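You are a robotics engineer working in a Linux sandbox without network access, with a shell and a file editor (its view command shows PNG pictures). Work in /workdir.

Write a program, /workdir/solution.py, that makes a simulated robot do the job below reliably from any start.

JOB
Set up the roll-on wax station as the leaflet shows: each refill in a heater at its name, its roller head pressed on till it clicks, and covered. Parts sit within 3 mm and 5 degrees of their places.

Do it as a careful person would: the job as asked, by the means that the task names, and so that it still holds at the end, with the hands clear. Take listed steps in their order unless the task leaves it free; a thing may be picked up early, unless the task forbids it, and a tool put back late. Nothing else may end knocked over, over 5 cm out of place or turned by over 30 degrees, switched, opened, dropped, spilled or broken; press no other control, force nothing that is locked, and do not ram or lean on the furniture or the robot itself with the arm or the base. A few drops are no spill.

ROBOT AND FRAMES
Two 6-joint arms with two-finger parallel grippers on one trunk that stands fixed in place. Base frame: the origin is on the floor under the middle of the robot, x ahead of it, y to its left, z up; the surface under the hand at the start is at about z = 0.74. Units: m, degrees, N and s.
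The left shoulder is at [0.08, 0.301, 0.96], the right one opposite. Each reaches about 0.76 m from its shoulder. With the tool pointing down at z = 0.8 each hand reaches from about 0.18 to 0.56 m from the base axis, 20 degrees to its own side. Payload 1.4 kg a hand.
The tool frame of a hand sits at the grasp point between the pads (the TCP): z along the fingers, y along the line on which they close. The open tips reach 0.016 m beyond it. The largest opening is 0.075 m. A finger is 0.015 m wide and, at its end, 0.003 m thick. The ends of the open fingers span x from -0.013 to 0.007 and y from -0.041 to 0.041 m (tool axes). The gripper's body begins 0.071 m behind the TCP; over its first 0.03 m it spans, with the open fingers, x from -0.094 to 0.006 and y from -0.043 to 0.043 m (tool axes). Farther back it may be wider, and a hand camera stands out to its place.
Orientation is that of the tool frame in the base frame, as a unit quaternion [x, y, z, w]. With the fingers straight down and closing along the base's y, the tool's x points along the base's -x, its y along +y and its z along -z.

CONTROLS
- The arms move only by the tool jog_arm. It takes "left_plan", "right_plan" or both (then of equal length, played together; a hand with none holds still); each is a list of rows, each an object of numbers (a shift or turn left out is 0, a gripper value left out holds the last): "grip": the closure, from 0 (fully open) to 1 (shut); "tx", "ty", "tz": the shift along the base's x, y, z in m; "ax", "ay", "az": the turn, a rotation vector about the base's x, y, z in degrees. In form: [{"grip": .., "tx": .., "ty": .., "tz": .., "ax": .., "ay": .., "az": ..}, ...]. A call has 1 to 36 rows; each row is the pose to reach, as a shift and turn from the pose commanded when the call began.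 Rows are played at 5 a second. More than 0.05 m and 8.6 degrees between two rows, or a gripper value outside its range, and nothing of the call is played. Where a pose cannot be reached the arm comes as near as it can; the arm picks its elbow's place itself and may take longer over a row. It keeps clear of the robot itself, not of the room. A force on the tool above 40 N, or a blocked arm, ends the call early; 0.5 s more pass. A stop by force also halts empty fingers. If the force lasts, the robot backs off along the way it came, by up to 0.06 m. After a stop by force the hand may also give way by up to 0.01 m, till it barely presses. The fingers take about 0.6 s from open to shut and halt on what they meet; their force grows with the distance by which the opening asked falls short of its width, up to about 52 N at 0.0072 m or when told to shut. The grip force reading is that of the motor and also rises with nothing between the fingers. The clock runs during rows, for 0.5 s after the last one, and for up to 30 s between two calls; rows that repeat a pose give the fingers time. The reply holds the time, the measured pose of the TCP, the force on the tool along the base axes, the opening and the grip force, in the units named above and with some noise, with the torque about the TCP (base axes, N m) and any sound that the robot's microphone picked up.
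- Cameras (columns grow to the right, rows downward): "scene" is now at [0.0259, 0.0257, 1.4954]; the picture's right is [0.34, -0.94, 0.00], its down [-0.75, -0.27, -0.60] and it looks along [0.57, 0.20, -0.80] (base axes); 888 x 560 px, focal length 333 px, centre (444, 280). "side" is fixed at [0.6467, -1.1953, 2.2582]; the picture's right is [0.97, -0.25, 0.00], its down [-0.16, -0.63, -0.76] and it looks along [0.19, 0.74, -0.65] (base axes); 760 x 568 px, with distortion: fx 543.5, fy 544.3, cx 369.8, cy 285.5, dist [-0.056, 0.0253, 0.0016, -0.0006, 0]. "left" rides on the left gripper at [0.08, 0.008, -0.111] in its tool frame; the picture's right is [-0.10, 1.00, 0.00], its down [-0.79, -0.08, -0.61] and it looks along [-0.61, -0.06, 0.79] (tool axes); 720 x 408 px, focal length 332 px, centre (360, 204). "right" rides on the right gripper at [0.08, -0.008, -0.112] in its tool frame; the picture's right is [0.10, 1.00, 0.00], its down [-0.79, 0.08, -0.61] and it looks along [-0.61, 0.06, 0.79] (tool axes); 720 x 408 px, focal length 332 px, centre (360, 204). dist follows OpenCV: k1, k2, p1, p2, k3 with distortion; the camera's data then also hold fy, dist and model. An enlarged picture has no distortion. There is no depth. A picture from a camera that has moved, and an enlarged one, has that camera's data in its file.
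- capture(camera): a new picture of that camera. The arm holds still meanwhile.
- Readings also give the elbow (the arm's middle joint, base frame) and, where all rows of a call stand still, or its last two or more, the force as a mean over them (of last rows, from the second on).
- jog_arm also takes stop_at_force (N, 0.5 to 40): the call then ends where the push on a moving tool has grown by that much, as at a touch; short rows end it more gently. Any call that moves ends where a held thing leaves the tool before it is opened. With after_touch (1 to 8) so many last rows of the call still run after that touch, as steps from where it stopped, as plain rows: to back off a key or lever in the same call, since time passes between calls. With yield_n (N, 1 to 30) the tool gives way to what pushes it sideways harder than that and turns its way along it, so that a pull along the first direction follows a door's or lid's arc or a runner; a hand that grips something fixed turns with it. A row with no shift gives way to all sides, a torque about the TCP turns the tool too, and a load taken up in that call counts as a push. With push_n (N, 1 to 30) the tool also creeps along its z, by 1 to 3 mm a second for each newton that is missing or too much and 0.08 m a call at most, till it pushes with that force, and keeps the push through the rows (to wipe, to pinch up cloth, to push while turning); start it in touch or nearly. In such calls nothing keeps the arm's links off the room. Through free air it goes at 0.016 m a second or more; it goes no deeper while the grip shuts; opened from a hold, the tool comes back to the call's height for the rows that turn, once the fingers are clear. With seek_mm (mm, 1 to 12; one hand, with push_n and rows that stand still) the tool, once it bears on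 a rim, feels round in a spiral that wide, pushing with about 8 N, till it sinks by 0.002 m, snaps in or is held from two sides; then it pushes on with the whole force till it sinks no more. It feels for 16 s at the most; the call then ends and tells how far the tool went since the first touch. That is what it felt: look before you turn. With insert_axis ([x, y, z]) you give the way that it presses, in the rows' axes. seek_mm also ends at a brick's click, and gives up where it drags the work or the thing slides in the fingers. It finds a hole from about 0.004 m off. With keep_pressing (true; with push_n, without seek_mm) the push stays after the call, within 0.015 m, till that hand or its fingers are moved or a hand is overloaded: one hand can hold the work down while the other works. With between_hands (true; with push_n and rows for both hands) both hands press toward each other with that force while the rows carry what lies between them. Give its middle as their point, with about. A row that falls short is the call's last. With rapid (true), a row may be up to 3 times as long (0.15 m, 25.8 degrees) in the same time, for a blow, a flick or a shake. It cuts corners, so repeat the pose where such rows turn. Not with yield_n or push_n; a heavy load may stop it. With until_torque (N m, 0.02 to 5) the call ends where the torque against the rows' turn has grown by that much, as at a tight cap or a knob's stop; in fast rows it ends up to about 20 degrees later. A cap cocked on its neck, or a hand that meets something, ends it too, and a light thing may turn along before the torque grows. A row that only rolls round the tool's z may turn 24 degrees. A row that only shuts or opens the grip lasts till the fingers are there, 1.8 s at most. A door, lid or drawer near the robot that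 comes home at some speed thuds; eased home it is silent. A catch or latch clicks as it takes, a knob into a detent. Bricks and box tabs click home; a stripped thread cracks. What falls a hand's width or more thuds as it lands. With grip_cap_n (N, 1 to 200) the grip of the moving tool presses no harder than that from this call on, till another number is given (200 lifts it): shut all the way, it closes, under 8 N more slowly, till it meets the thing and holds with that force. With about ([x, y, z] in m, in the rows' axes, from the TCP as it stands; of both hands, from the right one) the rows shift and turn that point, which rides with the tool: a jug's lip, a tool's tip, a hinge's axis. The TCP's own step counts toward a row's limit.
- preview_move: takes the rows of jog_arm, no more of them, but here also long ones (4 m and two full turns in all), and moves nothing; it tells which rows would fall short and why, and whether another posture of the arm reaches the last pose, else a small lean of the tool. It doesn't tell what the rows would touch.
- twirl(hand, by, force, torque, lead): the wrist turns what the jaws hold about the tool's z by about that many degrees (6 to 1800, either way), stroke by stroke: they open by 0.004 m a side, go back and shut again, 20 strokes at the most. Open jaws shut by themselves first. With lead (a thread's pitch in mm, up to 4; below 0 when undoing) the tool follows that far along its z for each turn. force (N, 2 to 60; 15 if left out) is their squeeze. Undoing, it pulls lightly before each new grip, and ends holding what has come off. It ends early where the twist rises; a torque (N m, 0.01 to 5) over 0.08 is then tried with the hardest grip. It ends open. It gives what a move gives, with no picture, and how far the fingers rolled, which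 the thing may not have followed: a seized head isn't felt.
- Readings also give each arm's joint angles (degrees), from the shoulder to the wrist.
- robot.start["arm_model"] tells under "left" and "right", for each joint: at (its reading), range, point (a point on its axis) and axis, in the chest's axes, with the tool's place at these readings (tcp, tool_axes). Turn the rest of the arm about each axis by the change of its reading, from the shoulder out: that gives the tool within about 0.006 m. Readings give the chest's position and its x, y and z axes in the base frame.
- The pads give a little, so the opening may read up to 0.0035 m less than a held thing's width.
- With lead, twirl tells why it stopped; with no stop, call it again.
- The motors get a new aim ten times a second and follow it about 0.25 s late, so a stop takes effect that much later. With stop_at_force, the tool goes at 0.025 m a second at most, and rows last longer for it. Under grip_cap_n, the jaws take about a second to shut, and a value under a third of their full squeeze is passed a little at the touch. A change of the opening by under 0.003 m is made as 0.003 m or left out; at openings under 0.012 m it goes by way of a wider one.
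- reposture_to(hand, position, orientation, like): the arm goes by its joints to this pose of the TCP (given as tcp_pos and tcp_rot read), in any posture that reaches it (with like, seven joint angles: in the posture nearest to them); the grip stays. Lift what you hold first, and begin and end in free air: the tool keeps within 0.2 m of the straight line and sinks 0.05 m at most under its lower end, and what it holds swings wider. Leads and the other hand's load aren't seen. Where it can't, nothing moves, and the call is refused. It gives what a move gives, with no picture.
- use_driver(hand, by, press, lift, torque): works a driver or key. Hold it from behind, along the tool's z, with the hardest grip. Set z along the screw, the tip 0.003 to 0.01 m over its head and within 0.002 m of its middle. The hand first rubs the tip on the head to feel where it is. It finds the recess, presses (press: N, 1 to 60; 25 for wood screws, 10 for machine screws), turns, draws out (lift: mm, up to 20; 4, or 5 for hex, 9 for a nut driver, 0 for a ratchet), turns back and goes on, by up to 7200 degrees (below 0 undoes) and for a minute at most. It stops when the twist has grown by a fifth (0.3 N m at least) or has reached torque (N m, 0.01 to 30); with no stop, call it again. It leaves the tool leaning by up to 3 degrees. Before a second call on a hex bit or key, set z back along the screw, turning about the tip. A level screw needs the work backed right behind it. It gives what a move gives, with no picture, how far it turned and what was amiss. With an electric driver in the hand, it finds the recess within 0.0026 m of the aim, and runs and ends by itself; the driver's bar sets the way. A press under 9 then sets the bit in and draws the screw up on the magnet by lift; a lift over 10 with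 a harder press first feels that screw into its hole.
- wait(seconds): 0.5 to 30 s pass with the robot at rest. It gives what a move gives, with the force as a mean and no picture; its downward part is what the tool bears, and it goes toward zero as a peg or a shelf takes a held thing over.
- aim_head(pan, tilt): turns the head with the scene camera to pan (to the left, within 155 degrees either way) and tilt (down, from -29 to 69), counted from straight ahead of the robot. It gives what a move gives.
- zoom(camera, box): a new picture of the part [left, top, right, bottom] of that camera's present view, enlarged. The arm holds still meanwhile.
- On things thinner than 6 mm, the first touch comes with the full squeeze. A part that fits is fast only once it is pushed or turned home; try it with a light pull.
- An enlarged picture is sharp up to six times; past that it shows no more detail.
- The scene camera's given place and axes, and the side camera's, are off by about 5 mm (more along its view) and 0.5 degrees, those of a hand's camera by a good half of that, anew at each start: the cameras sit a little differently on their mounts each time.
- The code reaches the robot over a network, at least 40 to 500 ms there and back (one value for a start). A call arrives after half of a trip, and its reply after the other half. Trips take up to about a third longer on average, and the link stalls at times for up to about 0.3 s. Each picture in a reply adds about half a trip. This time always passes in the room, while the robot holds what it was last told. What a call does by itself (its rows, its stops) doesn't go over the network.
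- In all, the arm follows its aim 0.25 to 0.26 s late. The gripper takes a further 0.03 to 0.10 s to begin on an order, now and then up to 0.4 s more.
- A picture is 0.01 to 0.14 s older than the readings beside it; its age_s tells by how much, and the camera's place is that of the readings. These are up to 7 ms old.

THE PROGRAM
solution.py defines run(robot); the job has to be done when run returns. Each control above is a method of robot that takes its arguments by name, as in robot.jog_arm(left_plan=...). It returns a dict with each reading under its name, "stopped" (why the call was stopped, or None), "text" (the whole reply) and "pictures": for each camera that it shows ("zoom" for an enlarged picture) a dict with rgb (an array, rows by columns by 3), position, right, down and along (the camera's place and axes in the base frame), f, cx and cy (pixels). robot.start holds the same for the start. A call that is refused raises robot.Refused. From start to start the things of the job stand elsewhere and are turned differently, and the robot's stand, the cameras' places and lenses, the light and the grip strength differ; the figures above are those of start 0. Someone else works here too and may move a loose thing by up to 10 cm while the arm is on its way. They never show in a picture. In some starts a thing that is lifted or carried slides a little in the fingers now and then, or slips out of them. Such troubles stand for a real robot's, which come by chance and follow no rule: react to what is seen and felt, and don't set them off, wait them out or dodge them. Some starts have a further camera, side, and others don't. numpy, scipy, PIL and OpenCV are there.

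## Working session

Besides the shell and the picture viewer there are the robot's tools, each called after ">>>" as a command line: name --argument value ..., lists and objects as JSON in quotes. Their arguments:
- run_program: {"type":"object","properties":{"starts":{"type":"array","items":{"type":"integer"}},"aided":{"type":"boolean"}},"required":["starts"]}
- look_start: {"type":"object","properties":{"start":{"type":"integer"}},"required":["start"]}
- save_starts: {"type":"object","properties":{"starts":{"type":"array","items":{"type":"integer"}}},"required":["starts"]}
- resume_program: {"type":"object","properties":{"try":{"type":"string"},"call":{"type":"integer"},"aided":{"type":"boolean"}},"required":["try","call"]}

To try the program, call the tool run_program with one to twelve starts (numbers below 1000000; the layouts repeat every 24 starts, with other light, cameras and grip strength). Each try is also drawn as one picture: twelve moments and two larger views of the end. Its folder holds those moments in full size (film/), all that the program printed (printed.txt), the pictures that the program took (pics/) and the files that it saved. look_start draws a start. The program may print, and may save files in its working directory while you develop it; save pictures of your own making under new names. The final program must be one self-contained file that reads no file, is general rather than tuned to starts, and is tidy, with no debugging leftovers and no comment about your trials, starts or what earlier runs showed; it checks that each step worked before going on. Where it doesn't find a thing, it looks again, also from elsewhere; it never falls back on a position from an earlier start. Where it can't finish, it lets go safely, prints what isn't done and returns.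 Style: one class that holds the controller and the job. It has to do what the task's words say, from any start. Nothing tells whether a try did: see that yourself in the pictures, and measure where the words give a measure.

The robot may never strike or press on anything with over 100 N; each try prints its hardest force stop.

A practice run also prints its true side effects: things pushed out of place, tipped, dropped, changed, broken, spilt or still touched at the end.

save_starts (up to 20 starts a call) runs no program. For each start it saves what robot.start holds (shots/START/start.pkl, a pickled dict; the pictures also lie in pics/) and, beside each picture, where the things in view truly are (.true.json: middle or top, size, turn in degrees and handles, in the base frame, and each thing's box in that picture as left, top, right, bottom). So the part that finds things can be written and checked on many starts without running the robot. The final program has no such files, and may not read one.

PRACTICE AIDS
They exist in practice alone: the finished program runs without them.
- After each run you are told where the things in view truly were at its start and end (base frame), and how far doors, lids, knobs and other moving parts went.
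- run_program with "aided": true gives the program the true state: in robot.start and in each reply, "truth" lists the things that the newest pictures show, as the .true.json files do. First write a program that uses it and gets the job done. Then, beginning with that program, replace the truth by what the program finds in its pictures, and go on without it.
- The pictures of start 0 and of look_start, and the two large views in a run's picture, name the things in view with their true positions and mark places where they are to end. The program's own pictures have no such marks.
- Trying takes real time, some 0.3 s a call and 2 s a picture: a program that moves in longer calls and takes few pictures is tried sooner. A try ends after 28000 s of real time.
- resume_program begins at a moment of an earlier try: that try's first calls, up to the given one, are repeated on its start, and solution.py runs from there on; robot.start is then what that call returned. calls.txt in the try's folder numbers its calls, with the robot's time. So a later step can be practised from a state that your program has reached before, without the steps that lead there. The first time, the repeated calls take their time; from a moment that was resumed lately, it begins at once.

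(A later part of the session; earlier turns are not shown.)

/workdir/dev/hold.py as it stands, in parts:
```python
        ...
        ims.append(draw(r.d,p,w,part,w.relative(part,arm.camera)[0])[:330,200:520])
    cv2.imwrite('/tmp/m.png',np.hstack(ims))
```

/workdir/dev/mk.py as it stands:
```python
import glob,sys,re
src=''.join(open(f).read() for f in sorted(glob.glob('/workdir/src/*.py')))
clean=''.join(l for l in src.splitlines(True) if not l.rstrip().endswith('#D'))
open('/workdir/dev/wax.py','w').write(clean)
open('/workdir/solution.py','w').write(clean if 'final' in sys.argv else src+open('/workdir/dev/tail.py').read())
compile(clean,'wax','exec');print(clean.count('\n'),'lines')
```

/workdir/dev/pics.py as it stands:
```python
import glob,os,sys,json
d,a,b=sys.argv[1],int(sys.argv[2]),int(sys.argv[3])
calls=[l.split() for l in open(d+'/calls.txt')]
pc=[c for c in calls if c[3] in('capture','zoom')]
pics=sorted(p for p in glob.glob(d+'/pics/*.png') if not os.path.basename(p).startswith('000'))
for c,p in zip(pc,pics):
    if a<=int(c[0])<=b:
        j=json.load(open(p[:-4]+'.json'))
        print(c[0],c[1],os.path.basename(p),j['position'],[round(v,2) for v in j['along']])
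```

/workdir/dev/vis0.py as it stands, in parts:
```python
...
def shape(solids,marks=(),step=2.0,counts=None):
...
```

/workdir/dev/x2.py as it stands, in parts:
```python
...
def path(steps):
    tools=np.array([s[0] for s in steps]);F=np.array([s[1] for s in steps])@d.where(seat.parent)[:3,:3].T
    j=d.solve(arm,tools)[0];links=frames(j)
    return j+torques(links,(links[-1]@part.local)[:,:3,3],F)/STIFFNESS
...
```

>>> resume_program --try "061_start101" --call 174 --aided true

```text
start 101: the program ran to its end; ended at 421 s after 19 calls; force stops 0; side effects: none; picture: runs/062_start101/film.png
truly, at the start (base frame, m): wax heater dock middle [0.551, -0.092, 0.759], turned -150.0 degrees; heater sleeve middle [0.507, 0.356, 0.798], turned -10.0 degrees; honey wax refill middle [0.609, -0.293, 0.807], turned -89.0 degrees; roller cover middle [0.561, 0.292, 0.76], turned 100.0 degrees; heater sleeve middle [0.581, 0.145, 0.798], turned 104.0 degrees; rose wax refill middle [0.565, -0.349, 0.807], turned 11.0 degrees; roller cover middle [0.492, 0.253, 0.76], turned -8.0 degrees; heater sleeve middle [0.504, 0.111, 0.798], turned 142.0 degrees; aloe wax refill middle [0.611, -0.463, 0.807], turned -89.0 degrees; roller cover middle [0.455, 0.204, 0.757], turned 168.0 degrees; wide roller head middle [0.552, -0.435, 0.759], turned 126.0 degrees; medium roller head middle [0.504, -0.295, 0.763], turned -89.0 degrees; narrow roller head middle [0.458, -0.344, 0.759], turned 101.0 degrees; left wax station board middle [0.584, 0.221, 0.744], turned -92.0 degrees; right wax station board middle [0.555, -0.379, 0.748], turned -89.0 degrees
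truly, at the end (base frame, m): wax heater dock middle [0.551, -0.091, 0.759], turned -149.0 degrees; heater sleeve middle [0.481, -0.141, 0.804], turned -149.0 degrees; honey wax refill middle [0.544, 0.059, 0.799], turned -150.0 degrees; roller cover middle [0.561, 0.292, 0.76], turned 100.0 degrees; heater sleeve middle [0.553, -0.096, 0.804], turned 31.0 degrees; rose wax refill middle [0.565, -0.349, 0.807], turned 11.0 degrees; roller cover middle [0.492, 0.253, 0.76], turned -8.0 degrees; heater sleeve middle [0.626, -0.052, 0.804], turned 31.0 degrees; aloe wax refill middle [0.611, -0.463, 0.807], turned -89.0 degrees; roller cover middle [0.455, 0.204, 0.757], turned 168.0 degrees; wide roller head middle [0.552, -0.435, 0.759], turned 126.0 degrees; medium roller head middle [0.504, -0.295, 0.763], turned -89.0 degrees; narrow roller head middle [0.458, -0.344, 0.759], turned 101.0 degrees; left wax station board middle [0.584, 0.221, 0.744], turned -92.0 degrees; right wax station board middle [0.555, -0.379, 0.748], turned -89.0 degrees; wax station leaflet middle [0.877, -0.088, 0.873], turned -82.0 degrees
truly, parts that move: nail bar stool seat turns from 0 (shut) to 360 (open) degrees: 0 at the start, 0 to 0 on the way, 0 at the end
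[185 393s] A the honey refill has slid in the fingers
[185 393s] A: hold error after a look [-4.   0.2  0.5]
[193 421s] th=self.robot.truth_now))
                ~~~~~~~~~^^^^^^^^^^^^^^^^^^^^^^^^^^^^^^^^^^^^^^^^^^^^^^^^^^^^^^^^^^^^^^^^^^^^^^^^^^^^^^^^^^^
  File "solution.py", line 2146, in save
    P(open(folder+'/%04d.pkl'%self.calls,'wb')).dump(d)
    ~~~~~~~~~~~~~~~~~~~~~~~~~~~~~~~~~~~~~~~~~~~~~~~~^^^
_pickle.PicklingError: Can't pickle <function <lambda> at 0x7ff64cd9fc40>: import of module '<run_path>' failed

[193 421s] end [1, 1, 1] cpu 7.0
```

```bash
cd /workdir && python3 dev/mk.py final && cp solution.py dev/bak/final_063.py && cp src/*.py dev/bak/ctx13/ && awk 'length>120' solution.py | wc -l; grep -c '#D\|note(\|sys\.\|open(\|truth\|pickle' solution.py; diff dev/bak/final_057.py solution.py
```

```text
2039 lines
0
0
727c727
<         self.things, self.spare, self.stacks, self.seats = [], [], ([], [], []), {}
---
>         self.things, self.spare, self.shunned, self.stacks, self.seats = [], [], [], ([], [], []), {}
934,935c934,935
<                 elif thing.parent is picture.arm and fit.support < 0.72 and thing.shape.half[2] > 0.03:
<                     fit = self.regain(picture, thing, max(0.74, fit.support + 0.15)) or fit
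---
>                 if thing.parent is picture.arm and thing.shape.half[2] > 0.03:
>                     fit = self.regain(picture, thing, fit)
942,953c942,954
<     def regain(self, picture, part, support):
<         """Matches a long part that has slid far in the fingers, over all the ways in which they could hold it."""
<         before, slides, fits = part.local, np.arange(-60, 61, 12) * MM, []
<         x, z, angle = np.reshape(np.meshgrid(slides, slides, radians(np.arange(-60, 61, 20))), (3, -1))
<         places = PADS @ turn(1, angle) @ shift(x, 0, z) @ inv(PADS) @ before
<         beyond = abs((inv(places) @ PADS)[:, :3, 3] - part.shape.middle) - part.shape.half
<         for place in places[beyond.max(1) < 0.008]:
<             part.local = place
<             fit = self.fit(picture, part, self.slack(part, picture.arm))
<             if fit and fit.support > support and fit.shown > 0.4 and fit.surprise < 5:
<                 fits.append((place, fit))
<         part.local, fit = max(fits, key=lambda each: each[1].merit, default=(before, None))
---
>     def regain(self, picture, part, fit):
>         """The best match for a long part that may have slid in the fingers.
> 
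>         Where the given match is poor, all ways of holding the part are tried. Its long edges fit wherever it is
>         along its length, so the places along that are always compared.
>         """
>         if fit.support < 0.72:
>             slides = np.arange(-60, 61, 12) * MM
>             x, z, angle = np.reshape(np.meshgrid(slides, slides, radians(np.arange(-60, 61, 20))), (3, -1))
>             holds = PADS @ turn(1, angle) @ shift(x, 0, z) @ inv(PADS) @ part.local
>             fit = self.better_hold(picture, part, holds, fit, max(0.74, fit.support + 0.15))
>         holds = picture.arm.camera.local @ fit.view @ shift(0, 0, np.arange(-60, 61, 4) * MM)
>         fit = self.better_hold(picture, part, holds, fit, 0.74)
955a957,977
>     def better_hold(self, picture, part, holds, fit, support):
>         """Gives a held part the one of these holds that matches best, if that is clearly better than the fit."""
>         choices = [(self.hold_merit(picture, part, fit) + 4, part.local, fit)]
>         beyond = abs((inv(holds) @ PADS)[:, :3, 3] - part.shape.middle) - part.shape.half
>         for hold in holds[beyond.max(1) < 0.008]:
>             part.local = hold
>             rival = self.fit(picture, part, self.slack(part, picture.arm))
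>             if rival and rival.support > support and rival.shown > 0.4 and rival.surprise < 5:
>                 choices.append((self.hold_merit(picture, part, rival), hold, rival))
>         _, part.local, fit = max(choices, key=lambda each: each[0])
>         return fit
> 
>     def hold_merit(self, picture, part, fit):
>         """The merit of a match, less the millimetres of the part's length that show another hue than the rest."""
>         points = apply(fit.view, np.outer(np.arange(0.004, 2 * part.shape.half[2] - 0.01, MM), UP))
>         pixels = project(picture, points)
>         shown = within(picture, pixels) & self.sight_test(picture.arm, part, fit.view)(points)
>         columns, rows = pixels[shown].astype(int).T
>         hues = picture.tone[rows, columns, 1:]
>         return fit.merit - (len(hues) and (norm(hues - np.median(hues, 0), axis=1) > 0.18).sum())
> 
1492a1515,1516
>         for spot in self.shunned:
>             level &= norm(grid[:, :2] - spot, axis=1) > 0.04
1687a1712
>         """Lowers the held part till it stands, lets it go and finds it anew. A spot where that fails is shunned."""
1689a1715
>         self.shunned.append(apply(place, part.shape.middle[None])[0, :2])
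1695c1721,1722
<         self.settle(arm, tool, (9, 9, 3), tries=1)
---
>         if norm(offset(self.where(arm), tool)[:3]) < 0.02:
>             self.settle(arm, tool, (9, 9, 3), tries=1)
1696a1724
>         self.shunned.clear()
2002c2030
<             for action in (self.put_away, self.park):
---
>             for action in [self.put_away] * 4 + [self.park]:
```

>>> run_program --starts '[107,114,115,116,118,119]'

```text
start 107: the program ran to its end; ended at 970 s after 545 calls; force stops 0; side effects: none; picture: runs/063_start107/film.png
truly, at the start (base frame, m): wax heater dock middle [0.448, 0.007, 0.759], turned -155.0 degrees; heater sleeve middle [0.622, 0.239, 0.795], turned 51.0 degrees; honey wax refill middle [0.552, -0.221, 0.807], turned -91.0 degrees; roller cover middle [0.367, 0.416, 0.757], turned 157.0 degrees; heater sleeve middle [0.485, 0.281, 0.798], turned 90.0 degrees; rose wax refill middle [0.507, -0.307, 0.807], turned -59.0 degrees; roller cover middle [0.437, 0.275, 0.76], turned -87.0 degrees; heater sleeve middle [0.375, 0.241, 0.798], turned 37.0 degrees; aloe wax refill middle [0.474, -0.389, 0.807], turned 128.0 degrees; roller cover middle [0.436, 0.166, 0.76], turned -151.0 degrees; wide roller head middle [0.359, -0.357, 0.751], turned 89.0 degrees; medium roller head middle [0.337, -0.278, 0.751], turned -46.0 degrees; narrow roller head middle [0.431, -0.308, 0.759], turned -1.0 degrees; right wax station board middle [0.496, -0.306, 0.748], turned -91.0 degrees; left wax station board middle [0.487, 0.277, 0.744], turned -87.0 degrees
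truly, at the end (base frame, m): wax heater dock middle [0.448, 0.007, 0.759], turned -155.0 degrees; heater sleeve middle [0.373, -0.033, 0.804], turned 25.0 degrees; honey wax refill middle [0.527, 0.038, 0.825], turned -155.0 degrees; roller cover middle [0.373, -0.034, 0.903], turned 25.0 degrees; heater sleeve middle [0.451, 0.002, 0.804], turned -155.0 degrees; rose wax refill middle [0.451, 0.002, 0.825], turned -155.0 degrees; roller cover middle [0.451, 0.002, 0.902], turned 24.0 degrees; heater sleeve middle [0.528, 0.038, 0.804], turned 24.0 degrees; aloe wax refill middle [0.374, -0.032, 0.825], turned -155.0 degrees; roller cover middle [0.527, 0.037, 0.902], turned -156.0 degrees; wide roller head middle [0.527, 0.038, 0.893], turned -156.0 degrees; medium roller head middle [0.451, 0.002, 0.893], turned -155.0 degrees; narrow roller head middle [0.374, -0.033, 0.894], turned -155.0 degrees; right wax station board middle [0.496, -0.306, 0.748], turned -91.0 degrees; left wax station board middle [0.487, 0.277, 0.744], turned -87.0 degrees
truly, parts that move: nail bar stool seat turns from 0 (shut) to 360 (open) degrees: 0 at the start, 0 to 0 on the way, 0 at the end

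start 114: the program ran to its end; ended at 715 s after 448 calls; force stops 0; side effects: none; picture: runs/063_start114/film.png
truly, at the start (base frame, m): wax heater dock middle [0.462, -0.018, 0.759], turned -91.0 degrees; heater sleeve middle [0.302, 0.392, 0.757], turned -103.0 degrees; honey wax refill middle [0.552, -0.243, 0.807], turned -94.0 degrees; roller cover middle [0.406, 0.298, 0.76], turned -120.0 degrees; heater sleeve middle [0.586, 0.396, 0.798], turned 126.0 degrees; rose wax refill middle [0.546, -0.328, 0.807], turned -94.0 degrees; roller cover middle [0.494, 0.259, 0.76], turned 103.0 degrees; heater sleeve middle [0.593, 0.228, 0.798], turned -162.0 degrees; aloe wax refill middle [0.503, -0.41, 0.807], turned 93.0 degrees; roller cover middle [0.422, 0.171, 0.76], turned 173.0 degrees; wide roller head middle [0.364, -0.352, 0.756], turned 49.0 degrees; medium roller head middle [0.448, -0.235, 0.763], turned -94.0 degrees; narrow roller head middle [0.483, -0.3, 0.759], turned -90.0 degrees; left wax station board middle [0.492, 0.281, 0.744], turned -88.0 degrees; right wax station board middle [0.491, -0.324, 0.748], turned -94.0 degrees
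truly, at the end (base frame, m): wax heater dock middle [0.462, -0.018, 0.759], turned -91.0 degrees; heater sleeve middle [0.466, -0.104, 0.804], turned 89.0 degrees; honey wax refill middle [0.47, 0.067, 0.825], turned -90.0 degrees; roller cover middle [0.466, -0.105, 0.902], turned -90.0 degrees; heater sleeve middle [0.469, 0.067, 0.804], turned 90.0 degrees; rose wax refill middle [0.468, -0.02, 0.825], turned -91.0 degrees; roller cover middle [0.468, -0.02, 0.902], turned 90.0 degrees; heater sleeve middle [0.468, -0.019, 0.804], turned 89.0 degrees; aloe wax refill middle [0.466, -0.104, 0.825], turned -91.0 degrees; roller cover middle [0.47, 0.068, 0.902], turned 90.0 degrees; wide roller head middle [0.47, 0.067, 0.893], turned 90.0 degrees; medium roller head middle [0.468, -0.02, 0.893], turned -91.0 degrees; narrow roller head middle [0.466, -0.104, 0.893], turned -90.0 degrees; right wax station board middle [0.491, -0.324, 0.748], turned -94.0 degrees; left wax station board middle [0.492, 0.281, 0.744], turned -88.0 degrees

start 115: the program ran to its end; ended at 1731 s after 887 calls; force stops 0; side effects: none; picture: runs/063_start115/film.png
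truly, at the start (base frame, m): wax heater dock middle [0.488, 0.04, 0.759], turned -16.0 degrees; heater sleeve middle [0.548, 0.347, 0.798], turned 14.0 degrees; honey wax refill middle [0.54, -0.191, 0.807], turned -90.0 degrees; roller cover middle [0.446, 0.417, 0.76], turned -77.0 degrees; heater sleeve middle [0.47, 0.299, 0.798], turned -64.0 degrees; rose wax refill middle [0.54, -0.276, 0.807], turned -90.0 degrees; roller cover middle [0.376, 0.32, 0.76], turned 27.0 degrees; heater sleeve middle [0.494, 0.206, 0.798], turned -67.0 degrees; aloe wax refill middle [0.539, -0.361, 0.807], turned -90.0 degrees; roller cover middle [0.397, 0.203, 0.76], turned -116.0 degrees; wide roller head middle [0.332, -0.337, 0.751], turned -64.0 degrees; medium roller head middle [0.456, -0.224, 0.759], turned 150.0 degrees; narrow roller head middle [0.436, -0.302, 0.759], turned -64.0 degrees; left wax station board middle [0.463, 0.317, 0.744], turned -89.0 degrees; right wax station board middle [0.485, -0.276, 0.748], turned -90.0 degrees
truly, at the end (base frame, m): wax heater dock middle [0.488, 0.04, 0.759], turned -16.0 degrees; heater sleeve middle [0.572, 0.022, 0.804], turned -16.0 degrees; honey wax refill middle [0.407, 0.068, 0.825], turned -16.0 degrees; roller cover middle [0.407, 0.069, 0.902], turned 165.0 degrees; heater sleeve middle [0.407, 0.068, 0.804], turned -16.0 degrees; rose wax refill middle [0.491, 0.045, 0.825], turned -15.0 degrees; roller cover middle [0.573, 0.022, 0.902], turned -15.0 degrees; heater sleeve middle [0.49, 0.045, 0.804], turned -15.0 degrees; aloe wax refill middle [0.572, 0.022, 0.825], turned -15.0 degrees; roller cover middle [0.491, 0.045, 0.902], turned -15.0 degrees; wide roller head middle [0.407, 0.069, 0.893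], turned 164.0 degrees; medium roller head middle [0.491, 0.045, 0.893], turned 164.0 degrees; narrow roller head middle [0.572, 0.022, 0.893], turned 164.0 degrees; left wax station board middle [0.463, 0.317, 0.744], turned -89.0 degrees; right wax station board middle [0.485, -0.276, 0.748], turned -90.0 degrees

start 116: the program ran to its end; ended at 872 s after 521 calls; force stops 0; side effects: none; picture: runs/063_start116/film.png
truly, at the start (base frame, m): wax heater dock middle [0.493, -0.072, 0.759], turned -12.0 degrees; heater sleeve middle [0.29, 0.323, 0.757], turned 101.0 degrees; honey wax refill middle [0.566, -0.246, 0.807], turned -93.0 degrees; roller cover middle [0.482, 0.378, 0.76], turned 153.0 degrees; heater sleeve middle [0.555, 0.317, 0.798], turned 164.0 degrees; rose wax refill middle [0.562, -0.33, 0.807], turned -93.0 degrees; roller cover middle [0.455, 0.274, 0.76], turned 34.0 degrees; heater sleeve middle [0.56, 0.182, 0.798], turned 150.0 degrees; aloe wax refill middle [0.559, -0.415, 0.807], turned -93.0 degrees; roller cover middle [0.43, 0.176, 0.76], turned -63.0 degrees; wide roller head middle [0.489, -0.404, 0.759], turned 142.0 degrees; medium roller head middle [0.403, -0.301, 0.759], turned -86.0 degrees; narrow roller head middle [0.492, -0.327, 0.759], turned 93.0 degrees; right wax station board middle [0.508, -0.328, 0.748], turned -93.0 degrees; left wax station board middle [0.476, 0.282, 0.744], turned -93.0 degrees
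truly, at the end (base frame, m): wax heater dock middle [0.495, -0.068, 0.759], turned -10.0 degrees; heater sleeve middle [0.412, -0.047, 0.804], turned 171.0 degrees; honey wax refill middle [0.412, -0.046, 0.825], turned -9.0 degrees; roller cover middle [0.497, -0.061, 0.902], turned 170.0 degrees; heater sleeve middle [0.497, -0.061, 0.804], turned 170.0 degrees; rose wax refill middle [0.497, -0.061, 0.825], turned -10.0 degrees; roller cover middle [0.411, -0.047, 0.902], turned -9.0 degrees; heater sleeve middle [0.581, -0.076, 0.804], turned 170.0 degrees; aloe wax refill middle [0.581, -0.076, 0.825], turned -10.0 degrees; roller cover middle [0.58, -0.075, 0.902], turned -11.0 degrees; wide roller head middle [0.412, -0.046, 0.893], turned 171.0 degrees; medium roller head middle [0.497, -0.061, 0.893], turned -10.0 degrees; narrow roller head middle [0.581, -0.076, 0.893], turned 170.0 degrees; right wax station board middle [0.507, -0.328, 0.748], turned -93.0 degrees; left wax station board middle [0.476, 0.282, 0.744], turned -93.0 degrees

start 118: the program ran to its end; ended at 958 s after 557 calls; force stops 0; side effects: none; picture: runs/063_start118/film.png
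truly, at the start (base frame, m): wax heater dock middle [0.53, -0.079, 0.759], turned 5.0 degrees; heater sleeve middle [0.544, 0.442, 0.757], turned 19.0 degrees; honey wax refill middle [0.551, -0.287, 0.807], turned -121.0 degrees; roller cover middle [0.511, 0.317, 0.76], turned -92.0 degrees; heater sleeve middle [0.663, 0.199, 0.798], turned -57.0 degrees; rose wax refill middle [0.588, -0.372, 0.807], turned -93.0 degrees; roller cover middle [0.449, 0.299, 0.76], turned 98.0 degrees; heater sleeve middle [0.483, 0.224, 0.798], turned 49.0 degrees; aloe wax refill middle [0.52, -0.466, 0.807], turned 138.0 degrees; roller cover middle [0.472, 0.136, 0.76], turned 161.0 degrees; wide roller head middle [0.396, -0.477, 0.756], turned 9.0 degrees; medium roller head middle [0.404, -0.276, 0.754], turned -176.0 degrees; narrow roller head middle [0.425, -0.328, 0.759], turned -126.0 degrees; right wax station board middle [0.533, -0.369, 0.748], turned -93.0 degrees
truly, at the end (base frame, m): wax heater dock middle [0.53, -0.08, 0.759], turned 4.0 degrees; heater sleeve middle [0.444, -0.08, 0.804], turned -176.0 degrees; honey wax refill middle [0.444, -0.08, 0.825], turned -176.0 degrees; roller cover middle [0.444, -0.08, 0.902], turned -176.0 degrees; heater sleeve middle [0.53, -0.074, 0.804], turned 5.0 degrees; rose wax refill middle [0.53, -0.075, 0.825], turned 5.0 degrees; roller cover middle [0.615, -0.067, 0.902], turned -175.0 degrees; heater sleeve middle [0.614, -0.068, 0.804], turned 4.0 degrees; aloe wax refill middle [0.615, -0.068, 0.825], turned -176.0 degrees; roller cover middle [0.531, -0.074, 0.902], turned -175.0 degrees; wide roller head middle [0.444, -0.08, 0.893], turned -176.0 degrees; medium roller head middle [0.53, -0.075,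 0.893], turned -175.0 degrees; narrow roller head middle [0.615, -0.068, 0.893], turned 5.0 degrees; right wax station board middle [0.533, -0.369, 0.748], turned -93.0 degrees; left wax station board middle [0.557, 0.23, 0.744], turned -92.0 degrees
truly, parts that move: nail bar stool seat turns from 0 (shut) to 360 (open) degrees: 0 at the start, 0 to 0 on the way, 0 at the end

start 119: the program ran to its end; ended at 905 s after 509 calls; force stops 0; side effects: none; picture: runs/063_start119/film.png
truly, at the start (base frame, m): wax heater dock middle [0.493, 0.046, 0.759], turned -153.0 degrees; heater sleeve middle [0.609, 0.418, 0.798], turned 118.0 degrees; honey wax refill middle [0.573, -0.195, 0.807], turned -18.0 degrees; roller cover middle [0.501, 0.456, 0.758], turned -45.0 degrees; heater sleeve middle [0.645, 0.195, 0.798], turned -169.0 degrees; rose wax refill middle [0.541, -0.305, 0.807], turned 140.0 degrees; roller cover middle [0.489, 0.309, 0.76], turned -82.0 degrees; heater sleeve middle [0.423, 0.382, 0.798], turned 137.0 degrees; aloe wax refill middle [0.613, -0.322, 0.807], turned -90.0 degrees; roller cover middle [0.465, 0.24, 0.76], turned -112.0 degrees; wide roller head middle [0.436, -0.332, 0.757], turned 124.0 degrees; medium roller head middle [0.48, -0.182, 0.759], turned 86.0 degrees; narrow roller head middle [0.384, -0.197, 0.751], turned -109.0 degrees; left wax station board middle [0.539, 0.315, 0.744], turned -82.0 degrees; right wax station board middle [0.558, -0.238, 0.748], turned -90.0 degrees
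truly, at the end (base frame, m): wax heater dock middle [0.493, 0.046, 0.759], turned -153.0 degrees; heater sleeve middle [0.496, 0.042, 0.804], turned 27.0 degrees; honey wax refill middle [0.57, 0.079, 0.825], turned 26.0 degrees; roller cover middle [0.419, 0.004, 0.902], turned -153.0 degrees; heater sleeve middle [0.419, 0.003, 0.804], turned -153.0 degrees; rose wax refill middle [0.496, 0.042, 0.825], turned -153.0 degrees; roller cover middle [0.497, 0.042, 0.902], turned -154.0 degrees; heater sleeve middle [0.571, 0.079, 0.804], turned -153.0 degrees; aloe wax refill middle [0.419, 0.003, 0.825], turned 26.0 degrees; roller cover middle [0.57, 0.079, 0.902], turned -153.0 degrees; wide roller head middle [0.57, 0.079, 0.893], turned 27.0 degrees; medium roller head middle [0.496, 0.042, 0.893], turned -154.0 degrees; narrow roller head middle [0.419, 0.003, 0.893], turned 27.0 degrees; left wax station board middle [0.539, 0.315, 0.744], turned -82.0 degrees; right wax station board middle [0.558, -0.238, 0.748], turned -90.0 degrees
truly, parts that move: nail bar stool seat turns from 0 (shut) to 360 (open) degrees: 0 at the start, 0 to 0 on the way, 0 at the end
```

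```bash
cd /workdir && for d in runs/063_*; do echo -n "$d: "; grep reposture $d/calls.txt | awk '{printf "%s(%ss) ",$1,$2}'; echo; done; cat > dev/sheet.py <<'E'
import glob,os,sys,json,cv2,numpy as np
d,a,b,step=sys.argv[1],int(sys.argv[2]),int(sys.argv[3]),int(sys.argv[4]);W=int(sys.argv[5]) if len(sys.argv)>5 else 200
calls=[l.split() for l in open(d+'/calls.txt')]
pc=[c for c in calls if c[3] in('capture','zoom')]
pics=sorted((p for p in glob.glob(d+'/pics/*.png') if not os.path.basename(p).startswith('000')),key=lambda p:int(os.path.basename(p).split('_')[0]))
ims=[]
for c,p in [x for x in zip(pc,pics) if a<=int(x[0][0])<=b and (x[0][3]=='capture' or len(sys.argv)>6)][::step]:
    im=cv2.resize(cv2.imread(p),(W,W*408//720),interpolation=cv2.INTER_AREA);t=c[0]+os.path.basename(p).split('_')[1][0]
    cv2.putText(im,t,(2,im.shape[0]-4),0,.45,(0,0,0),3);cv2.putText(im,t,(2,im.shape[0]-4),0,.45,(0,255,255),1);ims.append(im)
n=2000//W;ims+=[ims[0]*0]*(-len(ims)%n)
cv2.imwrite('/tmp/m.png',np.vstack([np.hstack(ims[i:i+n]) for i in range(0,len(ims),n)]));print(len(ims))
E
python3 dev/sheet.py runs/063_start115 55 887 2
```

```text
runs/063_start107: 
runs/063_start114: 
runs/063_start115: 
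runs/063_start116: 
runs/063_start118: 
runs/063_start119: 
110
```

View /tmp/m.png

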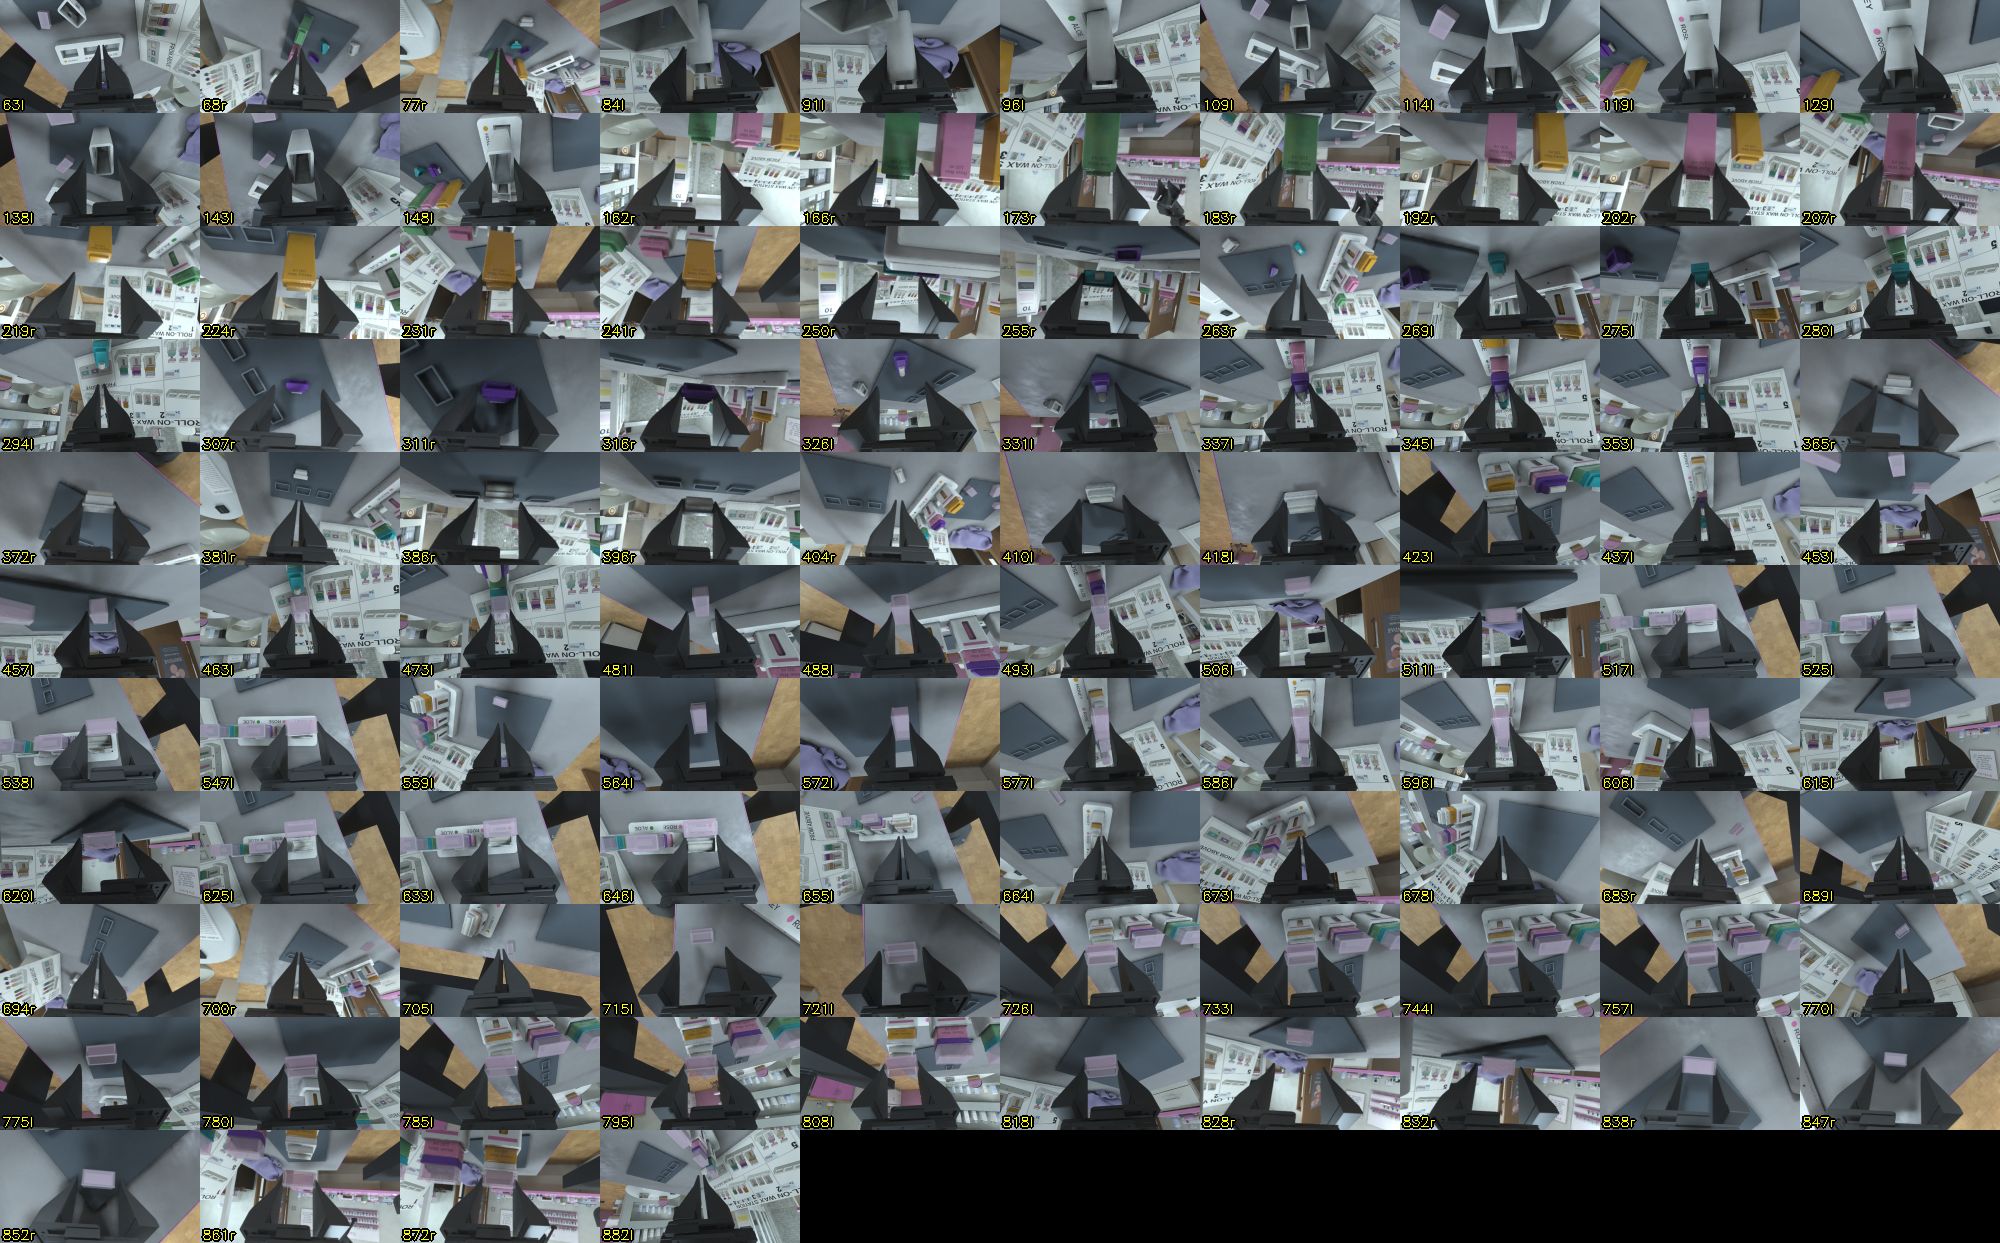

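```bash
cd /workdir && python3 dev/sheet.py runs/063_start115 511 600 1 330 z; python3 - <<'E'
import cv2
im=cv2.imread('/tmp/m.png');print(im.shape);cv2.imwrite('/tmp/m.png',im[:187*7])
E
```

```text
42
(1309, 1980, 3)
```

View /tmp/m.png

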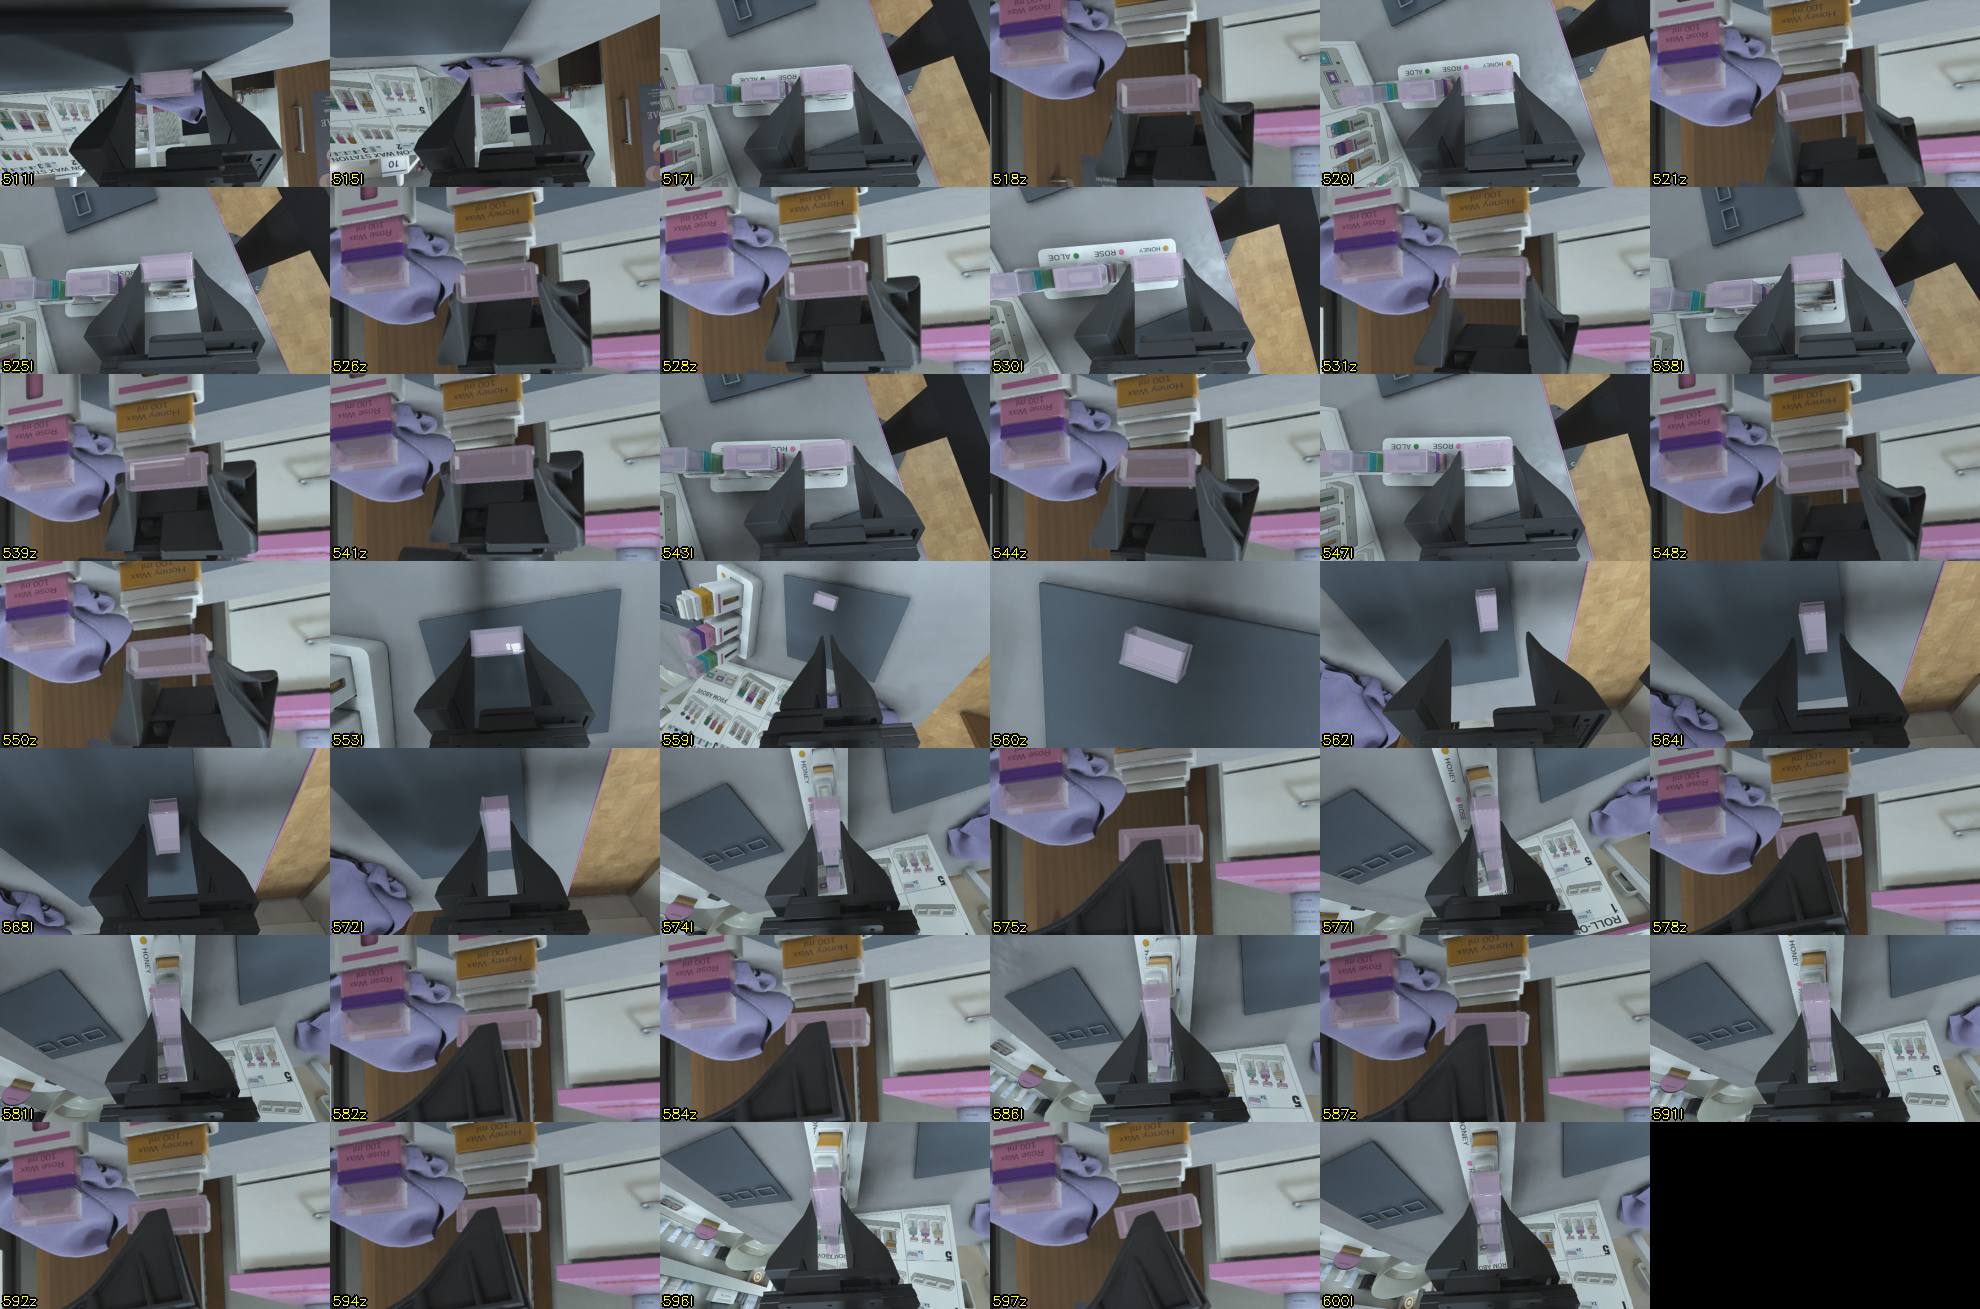

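```bash
cd /workdir && python3 dev/pics.py runs/063_start115 500 860 | awk '{print $1,$3}' | grep zoom | tr '\n' ';' | cut -c1-1500; echo; python3 dev/sheet.py runs/063_start115 1 82 1 250 z; sed -n 236,262p solution.py
```

```text
501 548_zoom.png;504 551_zoom.png;518 565_zoom.png;521 569_zoom.png;526 574_zoom.png;528 576_zoom.png;531 579_zoom.png;539 587_zoom.png;541 589_zoom.png;544 592_zoom.png;548 596_zoom.png;550 598_zoom.png;560 609_zoom.png;575 624_zoom.png;578 627_zoom.png;582 631_zoom.png;584 633_zoom.png;587 636_zoom.png;592 642_zoom.png;594 644_zoom.png;597 647_zoom.png;601 651_zoom.png;603 653_zoom.png;613 663_zoom.png;626 677_zoom.png;629 680_zoom.png;634 685_zoom.png;636 687_zoom.png;639 690_zoom.png;647 698_zoom.png;650 701_zoom.png;653 704_zoom.png;656 707_zoom.png;659 710_zoom.png;665 716_zoom.png;666 717_zoom.png;667 718_zoom.png;668 719_zoom.png;669 720_zoom.png;676 728_zoom.png;684 736_zoom.png;706 759_zoom.png;727 780_zoom.png;730 783_zoom.png;734 788_zoom.png;736 790_zoom.png;739 793_zoom.png;745 799_zoom.png;747 801_zoom.png;750 804_zoom.png;758 812_zoom.png;760 814_zoom.png;771 825_zoom.png;783 838_zoom.png;786 841_zoom.png;791 846_zoom.png;793 848_zoom.png;796 851_zoom.png;804 859_zoom.png;806 861_zoom.png;809 864_zoom.png;813 868_zoom.png;815 870_zoom.png;825 881_zoom.png;845 901_zoom.png;

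56
def model(solids, marks=(), step=2.0, rests=((0, 0),), rolls=(), boxes=None, clarity=0.85, roughness=0.2):
    """Edge points, hulls and bounds of a thing.

    Rests are the (axis, angle) of the ways it can lie, rolls the turns about x after which it looks nearly the same,
    clarity is the share of its edges that a camera makes out, and roughness how far these may be off the drawing.
    """
    edges = np.concatenate([solid_edges(solid) for solid in solids] + [mark_edges(mark) for mark in marks])
    run = edges[:, 1] - edges[:, 0]
    counts = np.maximum(np.round(norm(run, axis=1) / step), norm(run, axis=1) > 0.5).astype(int)
    edge = np.repeat(np.arange(len(edges)), counts)
    along = np.concatenate([(np.arange(count) + 0.5) / count for count in counts if count])
    normals = edges[edge, 2:]
    bend = (normals[:, 0] * normals[:, 1]).sum(1)
    pieces = [np.reshape(solid, (-1, 3)) * MM for solid in solids]
    corners = np.vstack(pieces)
    frame, half = box(corners.min(0), corners.max(0))
    grid = np.reshape(np.meshgrid(*[np.linspace(-size, size, int(size / 0.012) + 2) for size in half]), (3, -1)).T
    lying = [turn(2, radians(yaw)) @ turn(axis, radians(angle)) for axis, angle in rests
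             for yaw in np.arange(0, 360 if angle % 180 else 180, 7.5)]
    return Record(points=(edges[edge, 0] + along[:, None] * run[edge]) * MM, tangents=unit(run)[edge], normals=normals,
                  sharp=(bend < 0.6) | (edge >= len(edges) - sum(map(len, marks))), step=step * MM,
                  hulls=[hull(piece) for piece in pieces], corners=corners, middle=frame[:3, 3], half=half,
                  boxes=boxes or [box(piece.min(0), piece.max(0)) for piece in pieces], skin=frame[:3, 3] + grid,
                  lying=np.array(lying), clarity=clarity, roughness=roughness,
                  lookalikes=[frame @ turn(0, radians(roll)) @ inv(frame) for roll in rolls])
```

View /tmp/m.png

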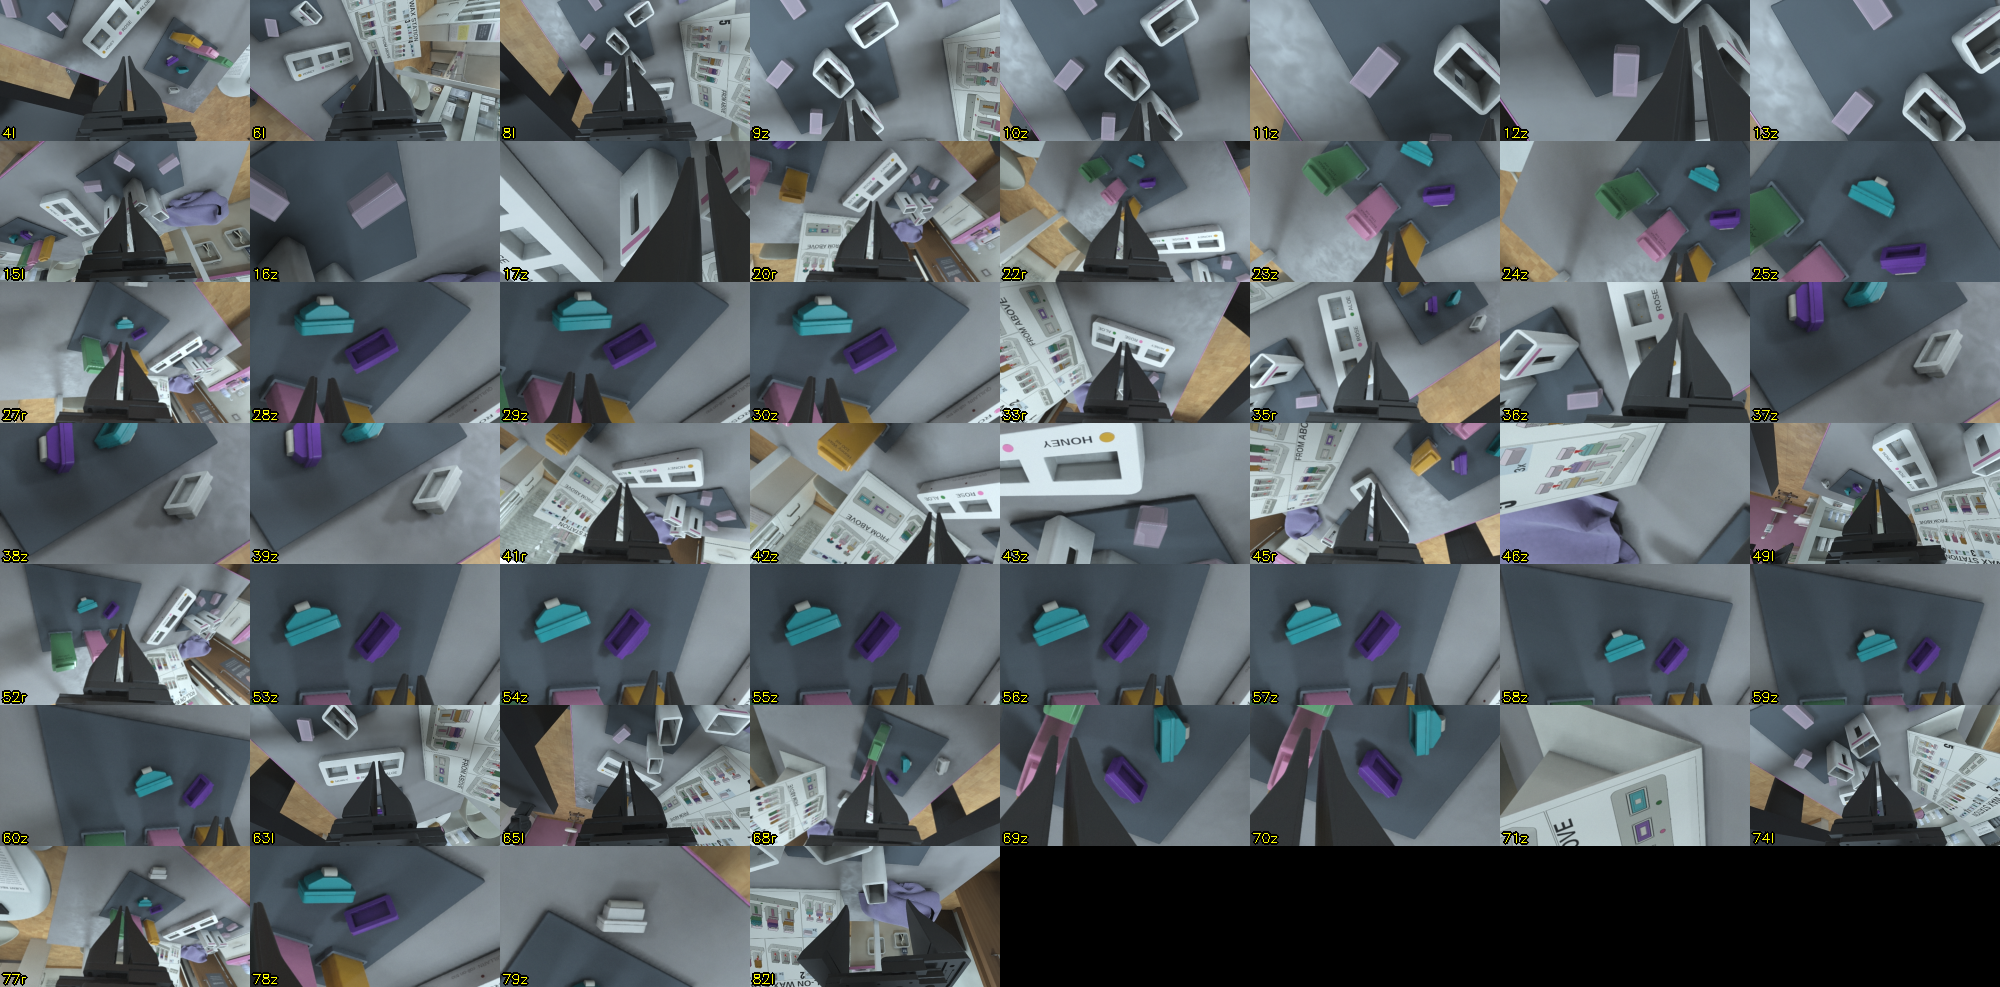

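>>> save_starts --starts '[115]'

```text
shots/115: start.pkl, pics/000_scene.true.json, pics/000_right.true.json, pics/000_left.true.json, pics/000_side.true.json
```

>>> save_starts --starts '[12,13,14,15,16,17,18,20,22,23]'

```text
shots/12: start.pkl, pics/000_scene.true.json, pics/000_right.true.json, pics/000_left.true.json, pics/000_side.true.json
shots/13: start.pkl, pics/000_scene.true.json, pics/000_right.true.json, pics/000_left.true.json, pics/000_side.true.json
shots/14: start.pkl, pics/000_scene.true.json, pics/000_right.true.json, pics/000_left.true.json, pics/000_side.true.json
shots/15: start.pkl, pics/000_scene.true.json, pics/000_right.true.json, pics/000_left.true.json, pics/000_side.true.json
shots/16: start.pkl, pics/000_scene.true.json, pics/000_right.true.json, pics/000_left.true.json, pics/000_side.true.json
shots/17: start.pkl, pics/000_scene.true.json, pics/000_right.true.json, pics/000_left.true.json, pics/000_side.true.json
shots/18: start.pkl, pics/000_scene.true.json, pics/000_right.true.json, pics/000_left.true.json, pics/000_side.true.json
shots/20: start.pkl, pics/000_scene.true.json, pics/000_right.true.json, pics/000_left.true.json, pics/000_side.true.json
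shots/22: start.pkl, pics/000_scene.true.json, pics/000_right.true.json, pics/000_left.true.json, pics/000_side.true.json
shots/23: start.pkl, pics/000_scene.true.json, pics/000_right.true.json, pics/000_left.true.json, pics/000_side.true.json
```

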